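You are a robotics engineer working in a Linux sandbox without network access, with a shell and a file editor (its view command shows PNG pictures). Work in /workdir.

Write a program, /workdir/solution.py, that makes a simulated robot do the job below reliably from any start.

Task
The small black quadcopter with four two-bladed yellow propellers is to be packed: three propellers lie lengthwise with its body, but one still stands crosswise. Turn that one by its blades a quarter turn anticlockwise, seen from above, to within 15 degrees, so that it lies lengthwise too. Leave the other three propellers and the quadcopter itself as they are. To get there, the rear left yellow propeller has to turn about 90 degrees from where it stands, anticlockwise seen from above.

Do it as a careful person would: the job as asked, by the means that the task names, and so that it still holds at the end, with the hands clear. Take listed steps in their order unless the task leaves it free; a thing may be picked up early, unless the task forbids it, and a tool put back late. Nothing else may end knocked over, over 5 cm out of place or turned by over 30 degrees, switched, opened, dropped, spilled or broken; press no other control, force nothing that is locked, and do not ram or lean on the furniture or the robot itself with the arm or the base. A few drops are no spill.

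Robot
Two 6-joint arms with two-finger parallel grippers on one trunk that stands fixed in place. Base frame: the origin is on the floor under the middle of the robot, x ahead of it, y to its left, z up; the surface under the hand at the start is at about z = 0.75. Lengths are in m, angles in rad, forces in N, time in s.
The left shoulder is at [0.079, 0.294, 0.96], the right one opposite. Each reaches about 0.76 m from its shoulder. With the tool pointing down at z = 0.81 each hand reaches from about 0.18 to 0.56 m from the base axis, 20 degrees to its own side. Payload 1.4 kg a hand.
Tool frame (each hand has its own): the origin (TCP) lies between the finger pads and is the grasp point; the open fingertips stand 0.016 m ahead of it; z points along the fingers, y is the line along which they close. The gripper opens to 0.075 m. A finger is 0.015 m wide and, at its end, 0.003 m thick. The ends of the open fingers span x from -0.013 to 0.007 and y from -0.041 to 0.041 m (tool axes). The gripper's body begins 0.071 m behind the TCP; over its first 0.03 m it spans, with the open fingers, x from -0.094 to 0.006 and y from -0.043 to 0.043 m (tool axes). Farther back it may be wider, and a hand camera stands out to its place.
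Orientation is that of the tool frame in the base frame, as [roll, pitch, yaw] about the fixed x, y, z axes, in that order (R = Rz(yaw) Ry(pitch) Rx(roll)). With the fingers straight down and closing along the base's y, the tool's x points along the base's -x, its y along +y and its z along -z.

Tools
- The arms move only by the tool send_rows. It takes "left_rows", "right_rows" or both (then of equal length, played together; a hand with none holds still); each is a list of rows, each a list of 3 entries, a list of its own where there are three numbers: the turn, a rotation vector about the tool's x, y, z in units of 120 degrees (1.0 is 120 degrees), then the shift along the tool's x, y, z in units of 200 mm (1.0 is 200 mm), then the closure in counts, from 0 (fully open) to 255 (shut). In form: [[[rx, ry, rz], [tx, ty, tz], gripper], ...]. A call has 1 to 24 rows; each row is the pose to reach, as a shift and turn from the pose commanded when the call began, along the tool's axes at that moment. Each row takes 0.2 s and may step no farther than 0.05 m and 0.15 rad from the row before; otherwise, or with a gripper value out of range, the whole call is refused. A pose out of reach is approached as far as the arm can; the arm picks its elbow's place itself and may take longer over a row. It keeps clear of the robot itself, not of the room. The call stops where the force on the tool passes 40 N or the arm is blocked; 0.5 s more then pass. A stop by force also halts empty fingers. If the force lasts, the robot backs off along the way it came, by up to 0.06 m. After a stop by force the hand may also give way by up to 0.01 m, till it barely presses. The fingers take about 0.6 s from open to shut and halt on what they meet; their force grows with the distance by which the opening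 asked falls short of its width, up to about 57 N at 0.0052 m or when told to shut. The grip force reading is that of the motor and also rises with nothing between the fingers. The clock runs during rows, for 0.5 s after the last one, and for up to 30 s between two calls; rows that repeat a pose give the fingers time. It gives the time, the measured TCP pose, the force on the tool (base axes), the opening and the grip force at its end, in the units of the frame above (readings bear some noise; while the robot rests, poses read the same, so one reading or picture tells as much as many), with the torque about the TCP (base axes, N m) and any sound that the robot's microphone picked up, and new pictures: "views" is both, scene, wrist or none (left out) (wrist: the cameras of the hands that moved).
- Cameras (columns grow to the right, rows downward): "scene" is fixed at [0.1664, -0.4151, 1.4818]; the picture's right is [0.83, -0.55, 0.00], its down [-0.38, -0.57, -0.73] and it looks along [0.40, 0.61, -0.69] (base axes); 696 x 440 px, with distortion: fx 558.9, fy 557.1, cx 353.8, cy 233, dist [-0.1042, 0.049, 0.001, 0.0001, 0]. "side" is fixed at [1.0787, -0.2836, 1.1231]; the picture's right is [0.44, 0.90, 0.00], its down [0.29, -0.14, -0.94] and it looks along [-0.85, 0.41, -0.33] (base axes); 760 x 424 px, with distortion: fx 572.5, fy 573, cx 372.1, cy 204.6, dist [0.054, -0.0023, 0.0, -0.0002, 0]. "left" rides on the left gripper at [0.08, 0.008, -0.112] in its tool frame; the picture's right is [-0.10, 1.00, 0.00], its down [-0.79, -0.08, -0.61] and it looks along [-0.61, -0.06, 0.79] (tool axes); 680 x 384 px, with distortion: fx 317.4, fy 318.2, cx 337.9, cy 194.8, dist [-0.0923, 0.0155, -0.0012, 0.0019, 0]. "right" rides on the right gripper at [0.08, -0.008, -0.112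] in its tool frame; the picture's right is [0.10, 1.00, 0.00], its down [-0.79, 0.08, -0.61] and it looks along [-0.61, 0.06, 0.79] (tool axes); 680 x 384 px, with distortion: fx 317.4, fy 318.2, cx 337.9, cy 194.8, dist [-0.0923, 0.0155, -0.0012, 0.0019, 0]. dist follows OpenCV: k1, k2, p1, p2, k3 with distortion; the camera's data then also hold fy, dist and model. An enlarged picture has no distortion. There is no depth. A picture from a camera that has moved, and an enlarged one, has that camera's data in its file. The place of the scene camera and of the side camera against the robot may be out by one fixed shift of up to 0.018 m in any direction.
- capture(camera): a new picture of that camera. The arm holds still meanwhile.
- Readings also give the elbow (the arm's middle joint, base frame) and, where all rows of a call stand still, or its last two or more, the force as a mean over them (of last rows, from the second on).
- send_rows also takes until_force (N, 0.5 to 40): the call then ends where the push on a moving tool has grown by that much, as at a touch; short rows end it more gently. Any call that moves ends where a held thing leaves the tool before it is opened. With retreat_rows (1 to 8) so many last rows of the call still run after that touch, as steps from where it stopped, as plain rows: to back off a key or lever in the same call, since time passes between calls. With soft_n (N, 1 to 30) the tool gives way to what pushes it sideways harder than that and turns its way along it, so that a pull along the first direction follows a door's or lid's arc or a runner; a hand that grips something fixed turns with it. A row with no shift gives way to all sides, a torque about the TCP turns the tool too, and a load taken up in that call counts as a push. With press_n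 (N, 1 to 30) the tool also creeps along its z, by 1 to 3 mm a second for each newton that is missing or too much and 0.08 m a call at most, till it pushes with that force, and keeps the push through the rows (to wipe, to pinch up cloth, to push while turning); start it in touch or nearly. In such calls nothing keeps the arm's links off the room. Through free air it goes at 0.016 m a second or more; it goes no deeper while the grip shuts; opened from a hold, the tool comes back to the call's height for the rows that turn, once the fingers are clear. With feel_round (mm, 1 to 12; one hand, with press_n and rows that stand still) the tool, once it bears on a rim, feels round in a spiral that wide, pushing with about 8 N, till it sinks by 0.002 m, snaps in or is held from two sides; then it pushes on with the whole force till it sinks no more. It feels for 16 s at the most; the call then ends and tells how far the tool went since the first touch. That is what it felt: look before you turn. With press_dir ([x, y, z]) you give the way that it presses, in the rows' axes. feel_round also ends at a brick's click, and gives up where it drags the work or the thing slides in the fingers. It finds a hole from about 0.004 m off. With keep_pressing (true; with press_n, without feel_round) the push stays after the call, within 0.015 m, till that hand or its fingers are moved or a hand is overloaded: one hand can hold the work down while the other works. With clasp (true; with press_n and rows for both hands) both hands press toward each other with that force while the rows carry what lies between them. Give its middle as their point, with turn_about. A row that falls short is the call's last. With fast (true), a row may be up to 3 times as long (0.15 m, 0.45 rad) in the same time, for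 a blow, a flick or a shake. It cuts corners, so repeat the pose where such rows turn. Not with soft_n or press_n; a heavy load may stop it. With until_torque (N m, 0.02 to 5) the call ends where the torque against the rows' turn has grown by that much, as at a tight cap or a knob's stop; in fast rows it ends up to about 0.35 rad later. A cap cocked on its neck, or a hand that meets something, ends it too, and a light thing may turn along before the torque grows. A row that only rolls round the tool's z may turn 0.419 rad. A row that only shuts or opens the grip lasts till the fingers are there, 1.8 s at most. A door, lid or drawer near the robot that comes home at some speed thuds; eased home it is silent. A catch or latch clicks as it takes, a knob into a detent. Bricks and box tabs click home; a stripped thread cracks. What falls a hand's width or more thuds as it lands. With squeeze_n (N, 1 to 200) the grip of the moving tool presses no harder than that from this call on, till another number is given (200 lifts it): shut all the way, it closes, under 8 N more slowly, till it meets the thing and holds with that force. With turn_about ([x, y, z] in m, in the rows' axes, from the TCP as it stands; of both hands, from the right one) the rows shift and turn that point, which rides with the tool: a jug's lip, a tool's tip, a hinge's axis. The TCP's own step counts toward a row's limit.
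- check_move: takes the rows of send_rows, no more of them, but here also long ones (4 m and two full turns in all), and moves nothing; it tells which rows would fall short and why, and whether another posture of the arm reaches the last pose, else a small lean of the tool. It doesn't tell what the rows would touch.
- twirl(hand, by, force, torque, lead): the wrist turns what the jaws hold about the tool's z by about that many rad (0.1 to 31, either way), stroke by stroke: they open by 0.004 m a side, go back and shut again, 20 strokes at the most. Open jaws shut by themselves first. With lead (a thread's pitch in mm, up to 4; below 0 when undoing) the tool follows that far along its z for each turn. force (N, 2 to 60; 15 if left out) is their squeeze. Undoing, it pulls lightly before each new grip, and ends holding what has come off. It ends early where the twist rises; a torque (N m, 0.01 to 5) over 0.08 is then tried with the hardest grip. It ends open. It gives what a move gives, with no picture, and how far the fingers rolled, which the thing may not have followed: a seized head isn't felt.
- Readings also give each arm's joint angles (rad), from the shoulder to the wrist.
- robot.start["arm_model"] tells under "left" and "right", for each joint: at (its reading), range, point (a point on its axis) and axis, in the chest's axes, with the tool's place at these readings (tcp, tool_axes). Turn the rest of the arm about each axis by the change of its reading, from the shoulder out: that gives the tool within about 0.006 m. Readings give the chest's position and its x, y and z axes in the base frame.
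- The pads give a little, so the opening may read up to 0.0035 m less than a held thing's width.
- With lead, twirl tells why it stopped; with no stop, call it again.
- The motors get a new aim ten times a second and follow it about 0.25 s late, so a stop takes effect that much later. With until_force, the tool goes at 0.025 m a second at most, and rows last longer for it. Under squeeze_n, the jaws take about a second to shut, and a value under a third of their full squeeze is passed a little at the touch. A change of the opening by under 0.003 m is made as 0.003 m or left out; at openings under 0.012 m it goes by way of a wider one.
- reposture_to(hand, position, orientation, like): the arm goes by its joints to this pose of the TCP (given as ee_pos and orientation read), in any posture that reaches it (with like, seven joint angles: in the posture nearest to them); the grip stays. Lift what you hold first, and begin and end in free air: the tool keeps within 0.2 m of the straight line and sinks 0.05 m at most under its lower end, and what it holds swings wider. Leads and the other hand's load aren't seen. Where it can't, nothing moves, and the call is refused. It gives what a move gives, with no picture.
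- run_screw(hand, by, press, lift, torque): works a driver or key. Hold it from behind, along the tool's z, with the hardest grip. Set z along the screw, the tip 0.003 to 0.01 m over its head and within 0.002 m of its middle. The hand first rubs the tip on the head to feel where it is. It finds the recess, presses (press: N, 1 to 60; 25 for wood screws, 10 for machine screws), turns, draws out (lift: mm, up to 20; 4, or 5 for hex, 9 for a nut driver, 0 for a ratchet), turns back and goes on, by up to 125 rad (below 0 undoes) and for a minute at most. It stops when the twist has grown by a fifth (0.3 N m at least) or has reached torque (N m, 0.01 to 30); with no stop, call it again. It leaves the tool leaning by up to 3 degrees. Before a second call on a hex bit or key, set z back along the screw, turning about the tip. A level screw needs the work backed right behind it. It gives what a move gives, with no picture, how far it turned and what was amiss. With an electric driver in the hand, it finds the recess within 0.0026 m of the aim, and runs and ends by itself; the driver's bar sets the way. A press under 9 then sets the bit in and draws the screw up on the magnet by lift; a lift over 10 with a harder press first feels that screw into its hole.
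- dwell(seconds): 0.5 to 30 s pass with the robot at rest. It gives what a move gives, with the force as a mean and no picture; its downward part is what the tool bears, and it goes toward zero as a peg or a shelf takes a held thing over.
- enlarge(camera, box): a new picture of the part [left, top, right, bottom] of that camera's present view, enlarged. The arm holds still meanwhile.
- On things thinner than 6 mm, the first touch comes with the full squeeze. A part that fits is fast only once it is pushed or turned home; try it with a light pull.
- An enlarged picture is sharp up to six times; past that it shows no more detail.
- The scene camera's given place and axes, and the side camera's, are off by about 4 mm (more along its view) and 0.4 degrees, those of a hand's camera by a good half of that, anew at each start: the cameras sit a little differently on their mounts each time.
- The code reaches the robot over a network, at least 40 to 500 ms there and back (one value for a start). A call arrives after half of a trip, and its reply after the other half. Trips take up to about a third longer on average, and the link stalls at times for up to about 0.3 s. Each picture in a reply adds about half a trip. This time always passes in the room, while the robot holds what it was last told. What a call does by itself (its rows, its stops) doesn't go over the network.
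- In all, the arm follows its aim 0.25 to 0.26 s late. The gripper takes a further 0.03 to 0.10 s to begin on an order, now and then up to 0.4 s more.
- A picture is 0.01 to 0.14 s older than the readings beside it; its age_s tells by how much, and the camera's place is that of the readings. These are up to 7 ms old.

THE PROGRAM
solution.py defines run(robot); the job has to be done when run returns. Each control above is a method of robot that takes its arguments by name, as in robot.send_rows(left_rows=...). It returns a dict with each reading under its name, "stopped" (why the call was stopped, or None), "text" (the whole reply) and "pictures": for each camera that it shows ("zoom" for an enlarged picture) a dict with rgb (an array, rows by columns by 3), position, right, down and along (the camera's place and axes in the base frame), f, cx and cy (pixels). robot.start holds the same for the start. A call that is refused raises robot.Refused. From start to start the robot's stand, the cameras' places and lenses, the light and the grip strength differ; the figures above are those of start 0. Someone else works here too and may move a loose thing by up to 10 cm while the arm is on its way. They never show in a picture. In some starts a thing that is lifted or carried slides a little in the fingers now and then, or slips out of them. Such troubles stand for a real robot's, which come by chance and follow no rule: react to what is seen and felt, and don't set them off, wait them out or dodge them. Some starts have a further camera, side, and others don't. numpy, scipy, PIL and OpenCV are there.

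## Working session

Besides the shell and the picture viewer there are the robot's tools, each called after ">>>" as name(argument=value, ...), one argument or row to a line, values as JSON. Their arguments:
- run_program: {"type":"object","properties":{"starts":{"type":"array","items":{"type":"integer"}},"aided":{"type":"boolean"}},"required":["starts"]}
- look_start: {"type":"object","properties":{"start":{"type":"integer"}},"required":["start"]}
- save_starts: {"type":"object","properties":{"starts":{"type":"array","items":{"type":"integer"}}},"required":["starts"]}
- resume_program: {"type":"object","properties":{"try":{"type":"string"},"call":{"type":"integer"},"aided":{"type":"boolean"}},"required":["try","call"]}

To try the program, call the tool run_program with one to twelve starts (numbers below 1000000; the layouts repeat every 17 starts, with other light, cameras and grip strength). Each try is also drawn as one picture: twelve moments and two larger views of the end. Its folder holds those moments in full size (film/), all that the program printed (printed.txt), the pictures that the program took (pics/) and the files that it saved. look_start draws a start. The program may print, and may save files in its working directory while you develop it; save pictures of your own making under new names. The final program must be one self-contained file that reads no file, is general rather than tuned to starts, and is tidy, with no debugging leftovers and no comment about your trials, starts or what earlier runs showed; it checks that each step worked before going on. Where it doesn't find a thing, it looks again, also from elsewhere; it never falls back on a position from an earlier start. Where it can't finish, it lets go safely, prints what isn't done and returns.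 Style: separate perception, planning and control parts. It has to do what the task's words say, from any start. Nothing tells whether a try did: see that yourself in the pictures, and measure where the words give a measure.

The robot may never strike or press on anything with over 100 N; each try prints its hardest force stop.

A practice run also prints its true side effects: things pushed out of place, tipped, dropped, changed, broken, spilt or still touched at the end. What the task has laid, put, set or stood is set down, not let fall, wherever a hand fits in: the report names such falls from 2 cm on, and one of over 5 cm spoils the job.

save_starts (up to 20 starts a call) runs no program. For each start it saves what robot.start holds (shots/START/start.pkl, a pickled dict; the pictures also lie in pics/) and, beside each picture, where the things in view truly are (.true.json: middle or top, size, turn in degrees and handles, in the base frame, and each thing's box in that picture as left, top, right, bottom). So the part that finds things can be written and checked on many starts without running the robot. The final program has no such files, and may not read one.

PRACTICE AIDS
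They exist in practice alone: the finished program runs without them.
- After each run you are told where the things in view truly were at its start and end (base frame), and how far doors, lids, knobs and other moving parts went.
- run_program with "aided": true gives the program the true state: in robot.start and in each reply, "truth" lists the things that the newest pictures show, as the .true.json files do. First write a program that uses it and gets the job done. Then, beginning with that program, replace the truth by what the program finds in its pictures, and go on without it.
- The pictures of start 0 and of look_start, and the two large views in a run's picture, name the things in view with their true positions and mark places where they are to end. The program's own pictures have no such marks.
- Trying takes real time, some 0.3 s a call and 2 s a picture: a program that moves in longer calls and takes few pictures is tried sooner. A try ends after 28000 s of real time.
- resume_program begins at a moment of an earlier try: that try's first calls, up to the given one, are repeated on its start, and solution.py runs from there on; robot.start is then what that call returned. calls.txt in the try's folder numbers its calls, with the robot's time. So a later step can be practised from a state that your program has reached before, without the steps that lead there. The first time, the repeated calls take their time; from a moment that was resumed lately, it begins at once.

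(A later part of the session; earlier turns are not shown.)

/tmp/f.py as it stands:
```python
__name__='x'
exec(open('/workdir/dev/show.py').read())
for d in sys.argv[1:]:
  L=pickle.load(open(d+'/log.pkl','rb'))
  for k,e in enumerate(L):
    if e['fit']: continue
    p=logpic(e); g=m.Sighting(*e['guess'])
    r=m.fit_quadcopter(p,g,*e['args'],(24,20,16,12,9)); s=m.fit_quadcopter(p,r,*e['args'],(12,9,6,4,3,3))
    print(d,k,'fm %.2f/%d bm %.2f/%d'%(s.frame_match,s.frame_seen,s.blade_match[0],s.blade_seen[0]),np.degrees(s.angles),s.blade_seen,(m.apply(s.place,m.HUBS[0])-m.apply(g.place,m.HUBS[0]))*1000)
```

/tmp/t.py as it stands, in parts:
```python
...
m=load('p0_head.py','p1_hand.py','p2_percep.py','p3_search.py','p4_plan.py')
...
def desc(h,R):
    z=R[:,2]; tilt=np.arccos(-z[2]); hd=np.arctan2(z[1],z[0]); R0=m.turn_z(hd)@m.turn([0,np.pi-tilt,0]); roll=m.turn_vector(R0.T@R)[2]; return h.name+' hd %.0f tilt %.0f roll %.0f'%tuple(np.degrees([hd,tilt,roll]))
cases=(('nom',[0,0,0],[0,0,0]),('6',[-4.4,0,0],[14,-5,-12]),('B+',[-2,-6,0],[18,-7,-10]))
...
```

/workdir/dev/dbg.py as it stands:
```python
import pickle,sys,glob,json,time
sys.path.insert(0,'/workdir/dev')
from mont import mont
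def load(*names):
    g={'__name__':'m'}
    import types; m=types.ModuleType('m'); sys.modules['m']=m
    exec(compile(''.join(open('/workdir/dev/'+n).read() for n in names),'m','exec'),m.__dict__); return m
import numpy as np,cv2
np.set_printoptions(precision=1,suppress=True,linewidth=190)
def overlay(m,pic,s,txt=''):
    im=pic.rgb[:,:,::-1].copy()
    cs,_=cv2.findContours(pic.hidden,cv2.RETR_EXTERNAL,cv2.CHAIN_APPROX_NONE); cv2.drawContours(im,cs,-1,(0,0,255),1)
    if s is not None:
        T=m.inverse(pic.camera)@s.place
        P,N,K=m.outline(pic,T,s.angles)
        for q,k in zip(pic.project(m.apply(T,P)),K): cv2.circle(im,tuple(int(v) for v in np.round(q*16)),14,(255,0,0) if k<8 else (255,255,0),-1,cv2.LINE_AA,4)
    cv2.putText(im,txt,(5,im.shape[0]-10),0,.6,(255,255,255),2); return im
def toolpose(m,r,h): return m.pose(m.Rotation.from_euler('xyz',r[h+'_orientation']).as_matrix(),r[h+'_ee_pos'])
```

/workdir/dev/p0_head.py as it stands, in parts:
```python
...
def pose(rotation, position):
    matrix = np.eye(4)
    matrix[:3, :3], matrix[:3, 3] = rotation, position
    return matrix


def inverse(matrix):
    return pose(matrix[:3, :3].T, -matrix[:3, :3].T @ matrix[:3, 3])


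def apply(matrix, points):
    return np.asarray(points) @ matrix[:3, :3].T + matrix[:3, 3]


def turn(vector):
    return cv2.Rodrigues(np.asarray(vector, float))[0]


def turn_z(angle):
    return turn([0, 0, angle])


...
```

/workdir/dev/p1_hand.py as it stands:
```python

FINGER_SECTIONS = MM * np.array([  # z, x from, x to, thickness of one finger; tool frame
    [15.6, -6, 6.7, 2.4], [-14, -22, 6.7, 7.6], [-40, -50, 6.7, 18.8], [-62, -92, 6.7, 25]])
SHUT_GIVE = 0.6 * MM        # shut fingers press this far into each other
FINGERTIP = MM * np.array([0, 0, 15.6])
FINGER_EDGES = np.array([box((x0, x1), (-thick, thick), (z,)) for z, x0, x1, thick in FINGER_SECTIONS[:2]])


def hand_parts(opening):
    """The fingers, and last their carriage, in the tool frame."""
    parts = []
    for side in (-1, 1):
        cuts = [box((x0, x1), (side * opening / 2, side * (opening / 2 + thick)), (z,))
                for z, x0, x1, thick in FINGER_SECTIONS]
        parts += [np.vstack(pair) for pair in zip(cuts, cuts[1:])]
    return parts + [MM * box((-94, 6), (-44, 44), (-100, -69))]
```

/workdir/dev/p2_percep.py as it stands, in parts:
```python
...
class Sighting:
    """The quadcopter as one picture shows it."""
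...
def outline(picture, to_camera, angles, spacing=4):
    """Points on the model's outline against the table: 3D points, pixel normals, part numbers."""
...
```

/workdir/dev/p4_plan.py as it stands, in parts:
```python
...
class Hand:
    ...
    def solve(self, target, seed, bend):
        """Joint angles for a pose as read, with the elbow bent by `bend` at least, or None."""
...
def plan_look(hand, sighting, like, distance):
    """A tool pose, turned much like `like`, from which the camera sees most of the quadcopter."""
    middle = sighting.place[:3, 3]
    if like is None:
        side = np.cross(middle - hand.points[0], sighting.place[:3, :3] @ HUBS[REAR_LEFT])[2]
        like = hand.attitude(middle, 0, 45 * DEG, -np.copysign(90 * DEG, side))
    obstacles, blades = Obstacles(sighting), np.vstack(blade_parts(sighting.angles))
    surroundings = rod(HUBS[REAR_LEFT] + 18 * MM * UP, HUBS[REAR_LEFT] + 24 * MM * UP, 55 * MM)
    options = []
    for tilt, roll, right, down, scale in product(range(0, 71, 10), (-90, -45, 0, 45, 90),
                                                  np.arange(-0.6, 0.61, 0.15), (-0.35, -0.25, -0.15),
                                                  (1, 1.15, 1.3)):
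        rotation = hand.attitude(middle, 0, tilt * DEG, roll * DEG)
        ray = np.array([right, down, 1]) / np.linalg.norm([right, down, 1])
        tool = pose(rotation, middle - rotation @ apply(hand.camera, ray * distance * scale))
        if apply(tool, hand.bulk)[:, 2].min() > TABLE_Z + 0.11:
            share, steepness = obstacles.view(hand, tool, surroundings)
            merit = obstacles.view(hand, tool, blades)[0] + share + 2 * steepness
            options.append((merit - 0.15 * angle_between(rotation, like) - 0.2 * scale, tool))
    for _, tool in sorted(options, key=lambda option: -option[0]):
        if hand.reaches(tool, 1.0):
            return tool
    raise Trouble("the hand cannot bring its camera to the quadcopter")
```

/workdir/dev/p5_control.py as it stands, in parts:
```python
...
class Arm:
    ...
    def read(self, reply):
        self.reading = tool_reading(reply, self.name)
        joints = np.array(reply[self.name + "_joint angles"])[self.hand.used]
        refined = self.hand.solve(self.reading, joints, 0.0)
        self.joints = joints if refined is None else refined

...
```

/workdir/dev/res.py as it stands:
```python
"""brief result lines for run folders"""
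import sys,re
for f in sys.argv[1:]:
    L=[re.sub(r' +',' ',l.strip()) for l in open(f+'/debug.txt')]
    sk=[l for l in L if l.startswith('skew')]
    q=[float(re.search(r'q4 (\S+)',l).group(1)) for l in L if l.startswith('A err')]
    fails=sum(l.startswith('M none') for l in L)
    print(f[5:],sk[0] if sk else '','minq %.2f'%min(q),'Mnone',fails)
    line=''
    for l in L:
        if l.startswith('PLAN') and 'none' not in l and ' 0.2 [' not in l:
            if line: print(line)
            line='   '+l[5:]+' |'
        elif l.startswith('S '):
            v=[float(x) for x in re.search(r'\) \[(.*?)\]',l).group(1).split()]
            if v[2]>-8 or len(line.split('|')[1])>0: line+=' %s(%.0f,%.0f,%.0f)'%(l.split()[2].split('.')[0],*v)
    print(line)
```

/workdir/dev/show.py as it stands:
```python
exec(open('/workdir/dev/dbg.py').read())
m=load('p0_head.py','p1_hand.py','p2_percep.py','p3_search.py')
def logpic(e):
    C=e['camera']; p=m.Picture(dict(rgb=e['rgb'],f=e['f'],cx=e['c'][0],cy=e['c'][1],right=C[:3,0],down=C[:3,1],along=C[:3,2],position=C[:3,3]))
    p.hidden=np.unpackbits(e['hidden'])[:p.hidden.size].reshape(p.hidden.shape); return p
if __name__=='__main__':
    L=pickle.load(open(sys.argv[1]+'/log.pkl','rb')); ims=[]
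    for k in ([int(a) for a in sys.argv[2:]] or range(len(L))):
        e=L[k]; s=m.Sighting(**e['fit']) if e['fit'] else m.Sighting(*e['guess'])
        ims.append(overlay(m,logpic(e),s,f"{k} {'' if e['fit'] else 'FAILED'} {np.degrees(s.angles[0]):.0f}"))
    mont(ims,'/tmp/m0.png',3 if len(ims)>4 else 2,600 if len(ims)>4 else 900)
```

>>> run_program(
  starts=[4,34,37,40,43,27],
)

```text
start 4: the program ran to its end; ended at 83 s after 40 calls; force stops 0; side effects: none; picture: runs/012_start4/film.png
truly, at the start (base frame, m): rear left yellow propeller middle [0.623, 0.043, 0.767], turned to 0.0 degrees (shut 0.0, open 360.0); sponge middle [0.219, -0.262, 0.766]; rear right yellow propeller middle [0.516, -0.048, 0.767], turned to 31.0 degrees (shut 0.0, open 360.0); front right yellow propeller middle [0.593, -0.122, 0.767], turned to 357.0 degrees (shut 0.0, open 360.0); small quadcopter middle [0.597, -0.03, 0.78], turned 135.0 degrees; front right bare motor middle [0.479, -0.386, 0.771], turned to -0.0 degrees (shut 0.0, open 360.0); cleaning dish middle [0.113, -0.368, 0.763], turned 135.0 degrees; third head strap link middle [0.658, -0.289, 0.762], turned to -0.0 degrees (shut -60.0, open 60.0); front left yellow propeller middle [0.7, -0.034, 0.767], turned to 335.0 degrees (shut 0.0, open 360.0); second head strap link middle [0.646, -0.319, 0.762], turned to -0.0 degrees (shut -60.0, open 60.0)
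truly, at the end (base frame, m): rear left yellow propeller middle [0.622, 0.043, 0.767], turned to 87.0 degrees (shut 0.0, open 360.0); front right bare motor middle [0.479, -0.386, 0.771], turned to -0.0 degrees (shut 0.0, open 360.0); sponge middle [0.219, -0.262, 0.766]; bare quadcopter middle [0.515, -0.497, 0.78], turned 153.0 degrees; front left bare motor middle [0.404, -0.534, 0.771], turned to 0.0 degrees (shut 0.0, open 360.0); second head strap link middle [0.646, -0.319, 0.762], turned to -0.0 degrees (shut -60.0, open 60.0); rear right bare motor middle [0.613, -0.454, 0.771], turned to -0.0 degrees (shut 0.0, open 360.0); front right yellow propeller middle [0.593, -0.122, 0.767], turned to 357.0 degrees (shut 0.0, open 360.0); third head strap link middle [0.658, -0.289, 0.762], turned to -0.0 degrees (shut -60.0, open 60.0); first head strap link middle [0.654, -0.348, 0.762], turned to -0.0 degrees (shut -60.0, open 60.0); rear right yellow propeller middle [0.516, -0.048, 0.767], turned to 31.0 degrees (shut 0.0, open 360.0); cleaning dish middle [0.113, -0.368, 0.763], turned 135.0 degrees; spiral cable wrap middle [0.677, -0.325, 0.756], turned 67.0 degrees; fourth head strap link middle [0.691, -0.286, 0.762], turned to -0.0 degrees (shut -60.0, open 60.0); rear left bare motor middle [0.538, -0.602, 0.771], turned to 0.0 degrees (shut 0.0, open 360.0); fifth head strap link middle [0.721, -0.306, 0.762], turned to -0.0 degrees (shut -60.0, open 60.0)
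truly, parts that move: rear left yellow propeller turns from 0 (shut) to 360 (open) degrees: 0 at the start, 0 to 87 on the way, 87 at the end; rear right yellow propeller turns from 0 (shut) to 360 (open) degrees: 31 at the start, 31 to 31 on the way, 31 at the end; front right yellow propeller turns from 0 (shut) to 360 (open) degrees: 357 at the start, 357 to 357 on the way, 357 at the end; front right bare motor turns from 0 (shut) to 360 (open) degrees: -0 at the start, -0 to -0 on the way, -0 at the end; third head strap link turns from -60 (shut) to 60 (open) degrees: -0 at the start, -0 to -0 on the way, -0 at the end; front left yellow propeller turns from 0 (shut) to 360 (open) degrees: 335 at the start, 335 to 335 on the way, 335 at the end; second head strap link turns from -60 (shut) to 60 (open) degrees: -0 at the start, -0 to -0 on the way, -0 at the end; front left bare motor turns from 0 (shut) to 360 (open) degrees: 0 at the start, 0 to 0 on the way, 0 at the end
The rear left propeller lies lengthwise; it has turned by 88 degrees.

start 34: the program ran to its end; ended at 98 s after 43 calls; force stops 0; side effects: none; picture: runs/012_start34/film.png
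truly, at the start (base frame, m): rear left yellow propeller middle [0.694, 0.043, 0.767], turned to 0.0 degrees (shut 0.0, open 360.0); sponge middle [0.29, -0.262, 0.766]; rear right yellow propeller middle [0.587, -0.048, 0.767], turned to 31.0 degrees (shut 0.0, open 360.0); cleaning dish middle [0.184, -0.368, 0.763], turned 135.0 degrees; front right yellow propeller middle [0.664, -0.122, 0.767], turned to 357.0 degrees (shut 0.0, open 360.0); small quadcopter middle [0.668, -0.03, 0.78], turned 135.0 degrees; front right bare motor middle [0.55, -0.386, 0.771], turned to -0.0 degrees (shut 0.0, open 360.0)
truly, at the end (base frame, m): rear left yellow propeller middle [0.693, 0.043, 0.767], turned to 91.1 degrees (shut 0.0, open 360.0); sponge middle [0.29, -0.262, 0.766]; front right bare motor middle [0.55, -0.386, 0.771], turned to -0.0 degrees (shut 0.0, open 360.0); cleaning dish middle [0.184, -0.368, 0.763], turned 135.0 degrees; front left bare motor middle [0.475, -0.534, 0.771], turned to 0.0 degrees (shut 0.0, open 360.0); bare quadcopter middle [0.585, -0.497, 0.78], turned 153.0 degrees; rear right yellow propeller middle [0.587, -0.049, 0.767], turned to 31.0 degrees (shut 0.0, open 360.0); front right yellow propeller middle [0.664, -0.122, 0.767], turned to 357.0 degrees (shut 0.0, open 360.0); rear right bare motor middle [0.684, -0.454, 0.771], turned to -0.0 degrees (shut 0.0, open 360.0); second head strap link middle [0.717, -0.319, 0.762], turned to -0.0 degrees (shut -60.0, open 60.0); first head strap link middle [0.725, -0.348, 0.762], turned to -0.0 degrees (shut -60.0, open 60.0); third head strap link middle [0.729, -0.289, 0.762], turned to -0.0 degrees (shut -60.0, open 60.0); pliers middle [0.101, -0.496, 0.758], turned -145.0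 degrees; spiral cable wrap middle [0.747, -0.325, 0.756], turned 67.0 degrees; rear left bare motor middle [0.608, -0.602, 0.771], turned to 0.0 degrees (shut 0.0, open 360.0); fourth head strap link middle [0.762, -0.286, 0.762], turned to -0.0 degrees (shut -60.0, open 60.0)
truly, parts that move: rear left yellow propeller turns from 0 (shut) to 360 (open) degrees: 0 at the start, 0 to 91.1 on the way, 91.1 at the end; rear right yellow propeller turns from 0 (shut) to 360 (open) degrees: 31 at the start, 31 to 31 on the way, 31 at the end; front right yellow propeller turns from 0 (shut) to 360 (open) degrees: 357 at the start, 357 to 357 on the way, 357 at the end; front right bare motor turns from 0 (shut) to 360 (open) degrees: -0 at the start, -0 to -0 on the way, -0 at the end; front left bare motor turns from 0 (shut) to 360 (open) degrees: 0 at the start, 0 to 0 on the way, 0 at the end; rear right bare motor turns from 0 (shut) to 360 (open) degrees: -0 at the start, -0 to -0 on the way, -0 at the end; second head strap link turns from -60 (shut) to 60 (open) degrees: -0 at the start, -0 to -0 on the way, -0 at the end; first head strap link turns from -60 (shut) to 60 (open) degrees: -0 at the start, -0 to -0 on the way, -0 at the end
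The rear left propeller lies lengthwise; it has turned by 92 degrees.

start 37: the program ran to its end; ended at 109 s after 48 calls; force stops 0; side effects: none; picture: runs/012_start37/film.png
truly, at the start (base frame, m): rear left yellow propeller middle [0.694, 0.043, 0.767], turned to 0.0 degrees (shut 0.0, open 360.0); sponge middle [0.29, -0.262, 0.766]; cleaning dish middle [0.184, -0.368, 0.763], turned 135.0 degrees; rear right yellow propeller middle [0.587, -0.048, 0.767], turned to 31.0 degrees (shut 0.0, open 360.0)
truly, at the end (base frame, m): rear left yellow propeller middle [0.693, 0.043, 0.767], turned to 86.3 degrees (shut 0.0, open 360.0); sponge middle [0.29, -0.262, 0.766]; front right bare motor middle [0.55, -0.386, 0.771], turned to -0.0 degrees (shut 0.0, open 360.0); cleaning dish middle [0.184, -0.368, 0.763], turned 135.0 degrees; front left bare motor middle [0.475, -0.534, 0.771], turned to 0.0 degrees (shut 0.0, open 360.0); bare quadcopter middle [0.585, -0.497, 0.78], turned 153.0 degrees; pliers middle [0.101, -0.496, 0.758], turned -145.0 degrees; rear right yellow propeller middle [0.587, -0.048, 0.767], turned to 31.0 degrees (shut 0.0, open 360.0); front right yellow propeller middle [0.664, -0.122, 0.767], turned to 357.0 degrees (shut 0.0, open 360.0); rear right bare motor middle [0.684, -0.454, 0.771], turned to -0.0 degrees (shut 0.0, open 360.0); second head strap link middle [0.717, -0.319, 0.762], turned to -0.0 degrees (shut -60.0, open 60.0); first head strap link middle [0.725, -0.348, 0.762], turned to -0.0 degrees (shut -60.0, open 60.0); third head strap link middle [0.729, -0.289, 0.762], turned to -0.0 degrees (shut -60.0, open 60.0)
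truly, parts that move: rear left yellow propeller turns from 0 (shut) to 360 (open) degrees: 0 at the start, -0.3 to 86.3 on the way, 86.3 at the end; rear right yellow propeller turns from 0 (shut) to 360 (open) degrees: 31 at the start, 31 to 31 on the way, 31 at the end; front right bare motor turns from 0 (shut) to 360 (open) degrees: -0 at the start, -0 to -0 on the way, -0 at the end; front left bare motor turns from 0 (shut) to 360 (open) degrees: 0 at the start, 0 to 0 on the way, 0 at the end; front right yellow propeller turns from 0 (shut) to 360 (open) degrees: 357 at the start, 357 to 357 on the way, 357 at the end; rear right bare motor turns from 0 (shut) to 360 (open) degrees: -0 at the start, -0 to -0 on the way, -0 at the end; second head strap link turns from -60 (shut) to 60 (open) degrees: -0 at the start, -0 to -0 on the way, -0 at the end; first head strap link turns from -60 (shut) to 60 (open) degrees: -0 at the start, -0 to -0 on the way, -0 at the end
The rear left propeller lies lengthwise; it has turned by 87 degrees.

start 40: the program ran to its end; ended at 144 s after 47 calls; force stops 0; side effects: none; picture: runs/012_start40/film.png
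truly, at the start (base frame, m): rear left yellow propeller middle [0.694, 0.043, 0.767], turned to 0.0 degrees (shut 0.0, open 360.0); sponge middle [0.29, -0.262, 0.766]; cleaning dish middle [0.184, -0.368, 0.763], turned 135.0 degrees; rear right yellow propeller middle [0.587, -0.048, 0.767], turned to 31.0 degrees (shut 0.0, open 360.0); front right bare motor middle [0.55, -0.386, 0.771], turned to -0.0 degrees (shut 0.0, open 360.0); front right yellow propeller middle [0.664, -0.122, 0.767], turned to 357.0 degrees (shut 0.0, open 360.0); small quadcopter middle [0.668, -0.03, 0.78], turned 135.0 degrees
truly, at the end (base frame, m): rear left yellow propeller middle [0.692, 0.042, 0.767], turned to 89.3 degrees (shut 0.0, open 360.0); sponge middle [0.29, -0.262, 0.766]; cleaning dish middle [0.184, -0.368, 0.763], turned 135.0 degrees; front right bare motor middle [0.55, -0.386, 0.771], turned to -0.0 degrees (shut 0.0, open 360.0); front left bare motor middle [0.475, -0.534, 0.771], turned to 0.0 degrees (shut 0.0, open 360.0); bare quadcopter middle [0.585, -0.497, 0.78], turned 153.0 degrees; pliers middle [0.101, -0.496, 0.758], turned -145.0 degrees; rear right yellow propeller middle [0.587, -0.049, 0.767], turned to 31.0 degrees (shut 0.0, open 360.0); front right yellow propeller middle [0.664, -0.122, 0.767], turned to 357.0 degrees (shut 0.0, open 360.0); rear right bare motor middle [0.684, -0.454, 0.771], turned to -0.0 degrees (shut 0.0, open 360.0); second head strap link middle [0.717, -0.319, 0.762], turned to -0.0 degrees (shut -60.0, open 60.0); first head strap link middle [0.725, -0.348, 0.762], turned to -0.0 degrees (shut -60.0, open 60.0); third head strap link middle [0.729, -0.289, 0.762], turned to -0.0 degrees (shut -60.0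, open 60.0); rear left bare motor middle [0.608, -0.602, 0.771], turned to 0.0 degrees (shut 0.0, open 360.0); spiral cable wrap middle [0.747, -0.325, 0.756], turned 67.0 degrees
truly, parts that move: rear left yellow propeller turns from 0 (shut) to 360 (open) degrees: 0 at the start, 0 to 89.3 on the way, 89.3 at the end; rear right yellow propeller turns from 0 (shut) to 360 (open) degrees: 31 at the start, 31 to 31 on the way, 31 at the end; front right bare motor turns from 0 (shut) to 360 (open) degrees: -0 at the start, -0 to -0 on the way, -0 at the end; front right yellow propeller turns from 0 (shut) to 360 (open) degrees: 357 at the start, 357 to 357 on the way, 357 at the end; front left yellow propeller turns from 0 (shut) to 360 (open) degrees: 335 at the start, 335 to 335 on the way, 335 at the end; third head strap link turns from -60 (shut) to 60 (open) degrees: -0 at the start, -0 to -0 on the way, -0 at the end; fourth head strap link turns from -60 (shut) to 60 (open) degrees: -0 at the start, -0 to -0 on the way, -0 at the end; second head strap link turns from -60 (shut) to 60 (open) degrees: -0 at the start, -0 to -0 on the way, -0 at the end
The rear left propeller lies lengthwise; it has turned by 89 degrees.

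start 43: the program ran to its end; ended at 98 s after 40 calls; force stops 0; side effects: none; picture: runs/012_start43/film.png
truly, at the start (base frame, m): rear left yellow propeller middle [0.694, 0.043, 0.767], turned to 0.0 degrees (shut 0.0, open 360.0); sponge middle [0.29, -0.262, 0.766]; cleaning dish middle [0.184, -0.368, 0.763], turned 135.0 degrees; rear right yellow propeller middle [0.587, -0.048, 0.767], turned to 31.0 degrees (shut 0.0, open 360.0); front right bare motor middle [0.55, -0.386, 0.771], turned to -0.0 degrees (shut 0.0, open 360.0); front right yellow propeller middle [0.664, -0.122, 0.767], turned to 357.0 degrees (shut 0.0, open 360.0); small quadcopter middle [0.668, -0.03, 0.78], turned 135.0 degrees; toothbrush middle [0.035, -0.431, 0.758], turned -130.0 degrees
truly, at the end (base frame, m): rear left yellow propeller middle [0.693, 0.043, 0.767], turned to 90.4 degrees (shut 0.0, open 360.0); sponge middle [0.29, -0.262, 0.766]; cleaning dish middle [0.184, -0.368, 0.763], turned 135.0 degrees; front right bare motor middle [0.55, -0.386, 0.771], turned to -0.0 degrees (shut 0.0, open 360.0); front left bare motor middle [0.475, -0.534, 0.771], turned to 0.0 degrees (shut 0.0, open 360.0); bare quadcopter middle [0.585, -0.497, 0.78], turned 153.0 degrees; pliers middle [0.101, -0.496, 0.758], turned -145.0 degrees; rear right yellow propeller middle [0.587, -0.048, 0.767], turned to 31.0 degrees (shut 0.0, open 360.0); toothbrush middle [0.035, -0.431, 0.758], turned -130.0 degrees; front right yellow propeller middle [0.664, -0.122, 0.767], turned to 357.0 degrees (shut 0.0, open 360.0); rear right bare motor middle [0.684, -0.454, 0.771], turned to -0.0 degrees (shut 0.0, open 360.0); second head strap link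 middle [0.717, -0.319, 0.762], turned to -0.0 degrees (shut -60.0, open 60.0); first head strap link middle [0.725, -0.348, 0.762], turned to -0.0 degrees (shut -60.0, open 60.0); third head strap link middle [0.729, -0.289, 0.762], turned to -0.0 degrees (shut -60.0, open 60.0); rear left bare motor middle [0.608, -0.602, 0.771], turned to 0.0 degrees (shut 0.0, open 360.0); spiral cable wrap middle [0.747, -0.325, 0.756], turned 67.0 degrees
truly, parts that move: rear left yellow propeller turns from 0 (shut) to 360 (open) degrees: 0 at the start, 0 to 90.4 on the way, 90.4 at the end; rear right yellow propeller turns from 0 (shut) to 360 (open) degrees: 31 at the start, 31 to 31 on the way, 31 at the end; front right bare motor turns from 0 (shut) to 360 (open) degrees: -0 at the start, -0 to -0 on the way, -0 at the end; front right yellow propeller turns from 0 (shut) to 360 (open) degrees: 357 at the start, 357 to 357 on the way, 357 at the end; front left bare motor turns from 0 (shut) to 360 (open) degrees: 0 at the start, 0 to 0 on the way, 0 at the end; rear right bare motor turns from 0 (shut) to 360 (open) degrees: -0 at the start, -0 to -0 on the way, -0 at the end; second head strap link turns from -60 (shut) to 60 (open) degrees: -0 at the start, -0 to -0 on the way, -0 at the end; first head strap link turns from -60 (shut) to 60 (open) degrees: -0 at the start, -0 to -0 on the way, -0 at the end
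The rear left propeller lies lengthwise; it has turned by 91 degrees.

start 27: the program ran to its end; ended at 89 s after 40 calls; force stops 0; side effects: none; picture: runs/012_start27/film.png
truly, at the start (base frame, m): rear left yellow propeller middle [0.623, 0.043, 0.767], turned to 0.0 degrees (shut 0.0, open 360.0); sponge middle [0.219, -0.262, 0.766]; rear right yellow propeller middle [0.516, -0.048, 0.767], turned to 31.0 degrees (shut 0.0, open 360.0); front right yellow propeller middle [0.593, -0.122, 0.767], turned to 357.0 degrees (shut 0.0, open 360.0); small quadcopter middle [0.597, -0.03, 0.78], turned 135.0 degrees; front right bare motor middle [0.479, -0.386, 0.771], turned to -0.0 degrees (shut 0.0, open 360.0); cleaning dish middle [0.113, -0.368, 0.763], turned 135.0 degrees; third head strap link middle [0.658, -0.289, 0.762], turned to -0.0 degrees (shut -60.0, open 60.0); second head strap link middle [0.646, -0.319, 0.762], turned to -0.0 degrees (shut -60.0, open 60.0); front left yellow propeller middle [0.7, -0.034, 0.767], turned to 335.0 degrees (shut 0.0, open 360.0)
truly, at the end (base frame, m): rear left yellow propeller middle [0.622, 0.043, 0.767], turned to 87.6 degrees (shut 0.0, open 360.0); front right bare motor middle [0.479, -0.386, 0.771], turned to -0.0 degrees (shut 0.0, open 360.0); sponge middle [0.219, -0.262, 0.766]; front left bare motor middle [0.404, -0.534, 0.771], turned to 0.0 degrees (shut 0.0, open 360.0); bare quadcopter middle [0.515, -0.497, 0.78], turned 153.0 degrees; cleaning dish middle [0.113, -0.368, 0.763], turned 135.0 degrees; second head strap link middle [0.646, -0.319, 0.762], turned to -0.0 degrees (shut -60.0, open 60.0); rear right bare motor middle [0.613, -0.454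, 0.771], turned to -0.0 degrees (shut 0.0, open 360.0); front right yellow propeller middle [0.593, -0.122, 0.767], turned to 357.0 degrees (shut 0.0, open 360.0); first head strap link middle [0.654, -0.348, 0.762], turned to -0.0 degrees (shut -60.0, open 60.0); rear right yellow propeller middle [0.516, -0.048, 0.767], turned to 31.0 degrees (shut 0.0, open 360.0); third head strap link middle [0.658, -0.289, 0.762], turned to -0.0 degrees (shut -60.0, open 60.0); spiral cable wrap middle [0.677, -0.325, 0.756], turned 67.0 degrees; fourth head strap link middle [0.691, -0.286, 0.762], turned to -0.0 degrees (shut -60.0, open 60.0); rear left bare motor middle [0.537, -0.602, 0.771], turned to 0.0 degrees (shut 0.0, open 360.0); small quadcopter middle [0.597, -0.03, 0.78], turned 135.0 degrees
truly, parts that move: rear left yellow propeller turns from 0 (shut) to 360 (open) degrees: 0 at the start, 0 to 87.6 on the way, 87.6 at the end; rear right yellow propeller turns from 0 (shut) to 360 (open) degrees: 31 at the start, 31 to 31 on the way, 31 at the end; front right yellow propeller turns from 0 (shut) to 360 (open) degrees: 357 at the start, 357 to 357 on the way, 357 at the end; front right bare motor turns from 0 (shut) to 360 (open) degrees: -0 at the start, -0 to -0 on the way, -0 at the end; third head strap link turns from -60 (shut) to 60 (open) degrees: -0 at the start, -0 to -0 on the way, -0 at the end; second head strap link turns from -60 (shut) to 60 (open) degrees: -0 at the start, -0 to -0 on the way, -0 at the end; front left yellow propeller turns from 0 (shut) to 360 (open) degrees: 335 at the start, 335 to 335 on the way, 335 at the end; front left bare motor turns from 0 (shut) to 360 (open) degrees: 0 at the start, 0 to 0 on the way, 0 at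 the end
The rear left propeller lies lengthwise; it has turned by 88 degrees.
```

```bash
cd /workdir; python dev/res.py runs/012_*; python /tmp/f.py runs/012_*
```

```text
012_start27 skew [-2.7 -0.9 0. ] hub [631. 38. 741.] minq 0.70 Mnone 0
   left [-24.6 40. -80. 0. ] to 137 0.7 [13. 9.] slope 40 | 93(1,8,-6) 93(0,10,-2) 101(1,5,3) 122(1,3,3) 135(1,3,2)
   left [ -24.6 30. -104. 0. ] to 181 0.7 [13. 9.] slope 52 | 132(-2,11,-0) 135(-1,2,2) 152(0,-0,-0) 170(-0,-0,-0) 179(-1,-0,0)
012_start34 skew [3.4 4.7 0. ] hub [689. 33. 771.] minq 0.87 Mnone 0
   left [-23. 54. -90. 0.] to 137 0.65 [16. 6.] slope 23 | 92(-2,6,-2) 98(1,5,2) 108(3,4,2) 126(4,4,2) 138(4,4,2)
   left [ -23.4 42. -104. 0. ] to 181 0.7 [13. 9.] slope 41 | 134(-2,9,1) 148(1,1,1) 175(2,5,4) 178(0,4,2) 181(1,3,0)
012_start37 skew [-4.5 1.6 0. ] hub [701. 33. 742.] minq 0.60 Mnone 2
   left [-10.7 48. -97. 0. ] to 137 0.6 [17.5 3. ] slope 25 | 94(-2,4,-3) 107(-1,2,-2) 120(0,0,-2) 128(1,-1,-2) 134(0,-1,-2)
   left [-10.7 46. -97. 0. ] to 181 0.7 [13. 9.] slope 33 | 132(-0,12,-4) 133(3,-3,-3) 147(0,-4,-3) 165(-1,-4,-3) 173(-1,-3,-3) 179(-0,-3,-2)
012_start4 skew [-1.1 1.7 0. ] hub [622. 34. 754.] minq 0.78 Mnone 0
   left [-13.4 36. -70. 0. ] to 137 0.7 [13. 9.] slope 46 | 93(2,6,-5) 93(-1,14,-5) 94(-2,2,1) 111(1,1,0) 128(1,1,-0) 136(0,1,-0)
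   left [ -25.4 26. -104. 0. ] to 181 0.7 [13. 9.] slope 56 | 135(-2,8,-0) 143(1,0,-1) 167(0,2,0) 180(-0,3,2)
012_start40 skew [-2.9 -0.7 0. ] hub [697. 37. 750.] minq 0.48 Mnone 0
   left [-10.7 52. -80. 0. ] to 137 0.6 [17.5 3. ] slope 29 | 93(-2,4,-2) 100(-0,3,1) 114(1,4,2) 130(2,3,1) 138(1,2,1)
   left [ -22.7 46. -104. 0. ] to 182 0.7 [13. 9.] slope 37 | 140(0,9,-0) 147(-3,5,3) 163(-1,4,2) 175(1,3,2) 182(-0,3,1)
012_start43 skew [1.8 3.7 0. ] hub [693. 37. 765.] minq 0.76 Mnone 0
   left [-22.6 54. -90. 0. ] to 137 0.65 [16. 6.] slope 23 | 93(-2,7,-1) 103(1,6,2) 116(2,5,2) 129(3,4,2) 137(3,4,2)
   left [ -22.9 44. -104. 0. ] to 181 0.7 [13. 9.] slope 38 | 133(-2,8,-0) 142(0,-2,-2) 161(1,-0,-1) 181(-0,2,3)
runs/012_start37 0 fm 0.60/162 bm 1.00/10 [92.2 -2.  -0.5 -0.4] (10, 72, 37, 13) [5.6 1.6 1.1]
runs/012_start37 1 fm 0.58/137 bm 1.00/11 [92.6 -2.1 -0.5  1.4] (11, 64, 24, 23) [3.1 2.  1.4]
```

```bash
cd /workdir; head -c 2500 runs/012_start40/debug.txt; cat runs/012_start40/calls.txt | head -20 | cut -c1-100; python dev/show.py runs/012_start37 0 1 2 3
```

```text
PLAN none (0.2,)
    A err [-0.3 -1.9 -0.5] off [0.1 0.8 0.2] dq [  -93.   735.  -558. -1215.    45. -2089.] lag [ -3.  16. -10. -10.  -3.  -2.] q4 1.03 F [-8. -3.  0.]
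M hub [695.  46. 755.] d [-0.4  1.4  4.6] rot [ 2.9  0.8 -2.2] ang [93. -2.  0.  1.] fm 0.47/159 bm 0.93/38
  skew [-2.9 -0.7  0. ] hub [697.  37. 750.]
PLAN none (0.7,)
PLAN none (0.7,)
PLAN none (0.65,)
PLAN none (0.6,)
PLAN none (0.52,)
PLAN none (0.7,)
PLAN none (0.7,)
PLAN none (0.65,)
PLAN none (0.6,)
PLAN none (0.52,)
    A err [-2.   0.2  0.5] off [ 0.8 -0.1 -0.2] dq [  539.   634.  -372. -1137.   -11.  1261.] lag [  4.  22. -20.  -1.   1.   7.] q4 1.22 F [-3.  2.  1.]
M hub [699.  46. 749.] d [ 2.   4.  -0.7] rot [ 4.6 -0.1  0.5] ang [93. -2. -0.  1.] fm 0.60/142 bm 1.00/15
  skew [-4.6  0.   0. ] hub [698.  34. 742.]
PLAN none (0.7,)
PLAN none (0.7,)
PLAN none (0.65,)
PLAN left [-10.7  52.  -80.    0. ] to 137 0.6 [17.5  3. ] slope 29
    A err [1.1 0.8 1.7] off [ 0.4 -0.4 -0.9] dq [-172.  463. -612.  140.  175. -143.] lag [ -3.  11.   9. -12.   3.  -3.] q4 0.61 F [-4.  1.  2.]
M hub [700.  35. 744.] d [0.2 1.5 2. ] rot [0.2 0.  0.5] ang [93. -2. -0.  1.] fm 0.49/17 bm 0.85/51
  S ang 93.3 miss(out,ahead,up) [  0.1   3.1 -49.6]
    A err [-1.5 -0.  -4.2] off [ 1.  -0.4  0.8] dq [  0.  40.  32. -69.  -1.  -1.] lag [-3. 17. -6. -2. -8. -2.] q4 0.64 F [-3.  1.  1.]
M hub [702.  35. 742.] d [ 1.3  1.8 -1.9] rot [ 0.1 -0.2  0.3] ang [94. -2. -0.  2.] fm 0.48/43 bm 0.86/56
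  S ang 93.7 miss(out,ahead,up) [  2.6   0.7 -22.6]
    A err [0.9 0.1 2.8] off [ 0.6 -0.4 -0.3] dq [ -3.  64. -92.  28.  -1.  -1.] lag [ -4.  11.  12. -18.  -9.  -2.] q4 0.54 F [ 0. -1.  2.]
M hub [703.  35. 742.] d [1.3 0.8 0. ] rot [-0.  -0.3  0.1] ang [94. -2. -0.  2.] fm 0.43/40 bm 0.91/59
  S ang 93.9 miss(out,ahead,up) [  0.1   2.4 -12.8]
    A err [ 2.7 -0.5  2.2] off [-0.5 -0.2 -1.2] dq [ -0.  57. -67.   1.   1.   0.] lag [ -4.  -3.  35. -30.  -9.  -2.] q4 0.48 F [-1.  1.  1.]
M hub [703.  33. 743.] d [ 1.1 -1.4  0.8] rot [0.1 0.9 0.4] ang [94. -2. -0. -1.] fm 0.32/47 bm 0.91/40
  S ang 93.9 miss(out,ahead,up) [-2.5  4.3 -1.9]
    A err [ 0.5 -1.1 -1.3] off [-0.6  0.2 -0.7] dq [  -3. -113.  255. -154.   -3.    1.] lag [ -6. -12.  -7.  21. -10.  -3.] q4 0.73 F [-3.  1. -2.]
M hub [701.  34. 743.] d [-2.5 -1.1 -0.1] rot [0.2 0.8 0.8] ang [101.  -2.  -0.  -1.] fm 0.36/72 bm 0.88/28
  S ang 100.6 miss(out,ahead,up) [-0.1  2.8  1.2]
    A err [ 0.8 -1.1 -0.8] off [-0.9  0.7 -0.3] dq [ -5. -64. 128. -60.  -8.  -6.]1 10.7 s send_rows
2 16.7 s send_rows
3 18.3 s send_rows
4 18.3 s capture
5 53.7 s send_rows
6 56.6 s send_rows
7 62.5 s send_rows
8 62.5 s capture
9 80.8 s send_rows
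10 80.9 s capture
11 83.0 s send_rows
12 83.1 s capture
13 85.0 s send_rows
14 85.0 s capture
15 87.4 s send_rows
16 87.4 s capture
17 91.0 s send_rows
18 91.0 s capture
19 93.3 s send_rows
20 93.4 s capture
```

View /tmp/m0.png

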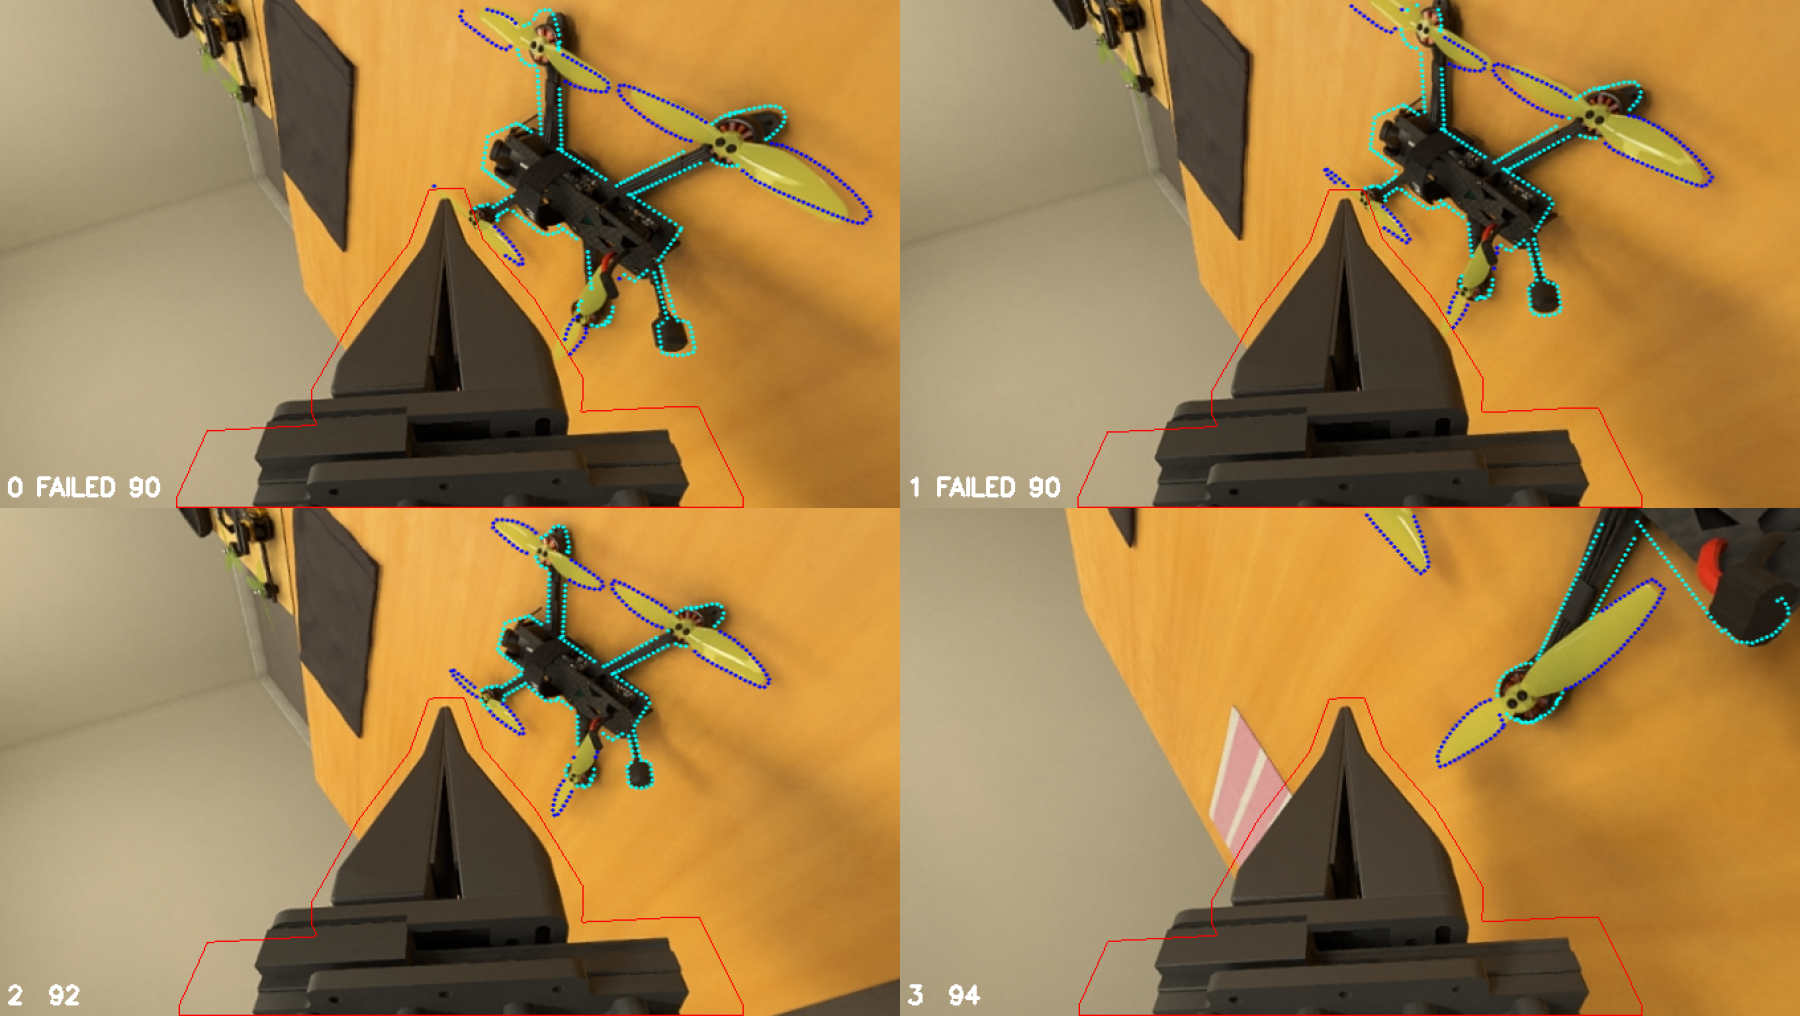

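```bash
cd /workdir; cat > /tmp/l.py <<'E'
__name__='x'
exec(open('/tmp/t.py').read())
print(H[0].limits.T.round(2).tolist())
for lay,xy,cs in (('far',(.6788,-.0405),cases),('mid',(.6435,-.076),cases[:2]),('near',(.6078,-.0405),cases[:1])):
  for nm,rot,off in cs:
    H[0].skew=m.turn(np.radians(rot)); D=m.pose(m.turn_z(-np.pi/4),np.array([*xy,.75])+np.array(off)/1000)
    for a in (93,181):
      s=m.Sighting(D,np.radians([a,0,0,0])); t=time.time(); L=m.plan_look(H[0],s,None,.22); t=time.time()-t; v=H[0].view; K=m.outline(v,m.inverse(L@H[0].camera)@D,s.angles)[2]
      print(lay,nm,a,'look',desc(H[0],L[:3,:3]),'cam in drone',(m.apply(m.inverse(D)@L,H[0].camera[:3,3])*1000).round(),np.bincount(np.minimum(K//2,4)),'%.1f s'%t,H[0].solve(L,H[0].home,0).round(1))
E
python /tmp/l.py | awk 'NR==1||NR%2==0'; python - <<'E'
p='/workdir/dev/p4_plan.py'; s=open(p).read()
s=s.replace("(-90, -45, 0, 45, 90),\n                                                  np.arange(-0.6, 0.61, 0.15), (-0.35, -0.25, -0.15),","(-110, -90, -45, 0, 45, 90, 110),\n                                                  np.arange(-0.6, 0.61, 0.15), (-0.45, -0.35, -0.25, -0.15),")
s=s.replace("[0] + share + 2 * steepness","[0] + 2 * (share + steepness)")
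open(p,'w').write(s)
E
python /tmp/l.py
```

```text
[[-2.58, -1.54, 0.03, -1.54, 0.03, -2.06], [3.02, 2.06, 3.05, 1.54, 3.11, 2.06]]
far nom 93 look left hd -29 tilt 50 roll -90 cam in drone [-110. -154.  214.] [ 16  81  26  33 242] 1.1 s [0.5 0.9 1.2 0.2 1.6 1.6]
far 6 93 look left hd -29 tilt 50 roll -90 cam in drone [-109. -155.  214.] [ 16  80  26  32 240] 0.8 s [0.5 1.  1.1 0.2 1.6 1.6]
far B+ 93 look left hd -29 tilt 60 roll -90 cam in drone [-117. -155.  210.] [ 21  70  23  34 263] 0.9 s [ 0.5  0.9  1.3 -0.1  1.6  1.6]
mid nom 93 look left hd -33 tilt 50 roll -90 cam in drone [ -90. -138.  234.] [ 22  62  33  37 292] 0.8 s [0.6 0.9 1.  0.3 1.6 1.6]
mid 6 93 look left hd -33 tilt 60 roll -90 cam in drone [ -87. -156.  223.] [ 19  44  54  39 292] 0.8 s [ 0.6  1.   1.1 -0.   1.6  1.6]
near nom 93 look left hd -32 tilt 50 roll -90 cam in drone [ -46. -148.  240.] [ 25  43  62  41 314] 0.6 s [0.6 0.9 1.1 0.3 1.6 1.6]
[[-2.58, -1.54, 0.03, -1.54, 0.03, -2.06], [3.02, 2.06, 3.05, 1.54, 3.11, 2.06]]
far nom 93 look left hd -29 tilt 60 roll -110 cam in drone [-93. -90. 255.] [ 33  36  23  39 298] 1.3 s [ 0.4  0.9  1.2 -0.   1.5  1.9]
far nom 181 look left hd -29 tilt 60 roll -110 cam in drone [-93. -90. 255.] [ 55  36  23  39 311] 1.3 s [ 0.4  0.9  1.2 -0.   1.5  1.9]
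far 6 93 look left hd -29 tilt 60 roll -110 cam in drone [-92. -90. 255.] [ 34  36  22  39 300] 1.1 s [ 0.4  1.   1.1 -0.   1.5  1.9]
far 6 181 look left hd -29 tilt 60 roll -110 cam in drone [-92. -90. 255.] [ 55  36  22  39 314] 1.1 s [ 0.4  1.   1.1 -0.   1.5  1.9]
far B+ 93 look left hd -29 tilt 60 roll -110 cam in drone [-110.  -75.  253.] [ 37  15   0  37 281] 1.5 s [ 0.4  1.   1.2 -0.   1.4  1.8]
far B+ 181 look left hd -29 tilt 60 roll -110 cam in drone [-110.  -75.  253.] [ 54  15   0  37 296] 1.4 s [ 0.4  1.   1.2 -0.   1.4  1.8]
mid nom 93 look left hd -33 tilt 60 roll -110 cam in drone [-99. -83. 255.] [ 35  37  20  39 300] 1.4 s [ 0.5  0.9  1.3 -0.1  1.5  1.9]
mid nom 181 look left hd -33 tilt 60 roll -110 cam in drone [-99. -83. 255.] [ 56  37  20  39 314] 1.4 s [ 0.5  0.9  1.3 -0.1  1.5  1.9]
mid 6 93 look left hd -33 tilt 60 roll -110 cam in drone [-98. -84. 255.] [ 35  37  20  38 302] 1.2 s [ 0.5  0.9  1.2 -0.1  1.5  1.9]
mid 6 181 look left hd -33 tilt 60 roll -110 cam in drone [-98. -84. 255.] [ 55  37  20  38 317] 1.1 s [ 0.5  0.9  1.2 -0.1  1.5  1.9]
near nom 93 look left hd -32 tilt 40 roll -110 cam in drone [-48. -66. 274.] [ 40  33   0  43 315] 1.1 s [0.4 0.9 1.  0.5 1.5 1.8]
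near nom 181 look left hd -32 tilt 40 roll -110 cam in drone [-48. -66. 274.] [ 53  33   0  43 322] 1.1 s [0.4 0.9 1.  0.5 1.5 1.8]
```

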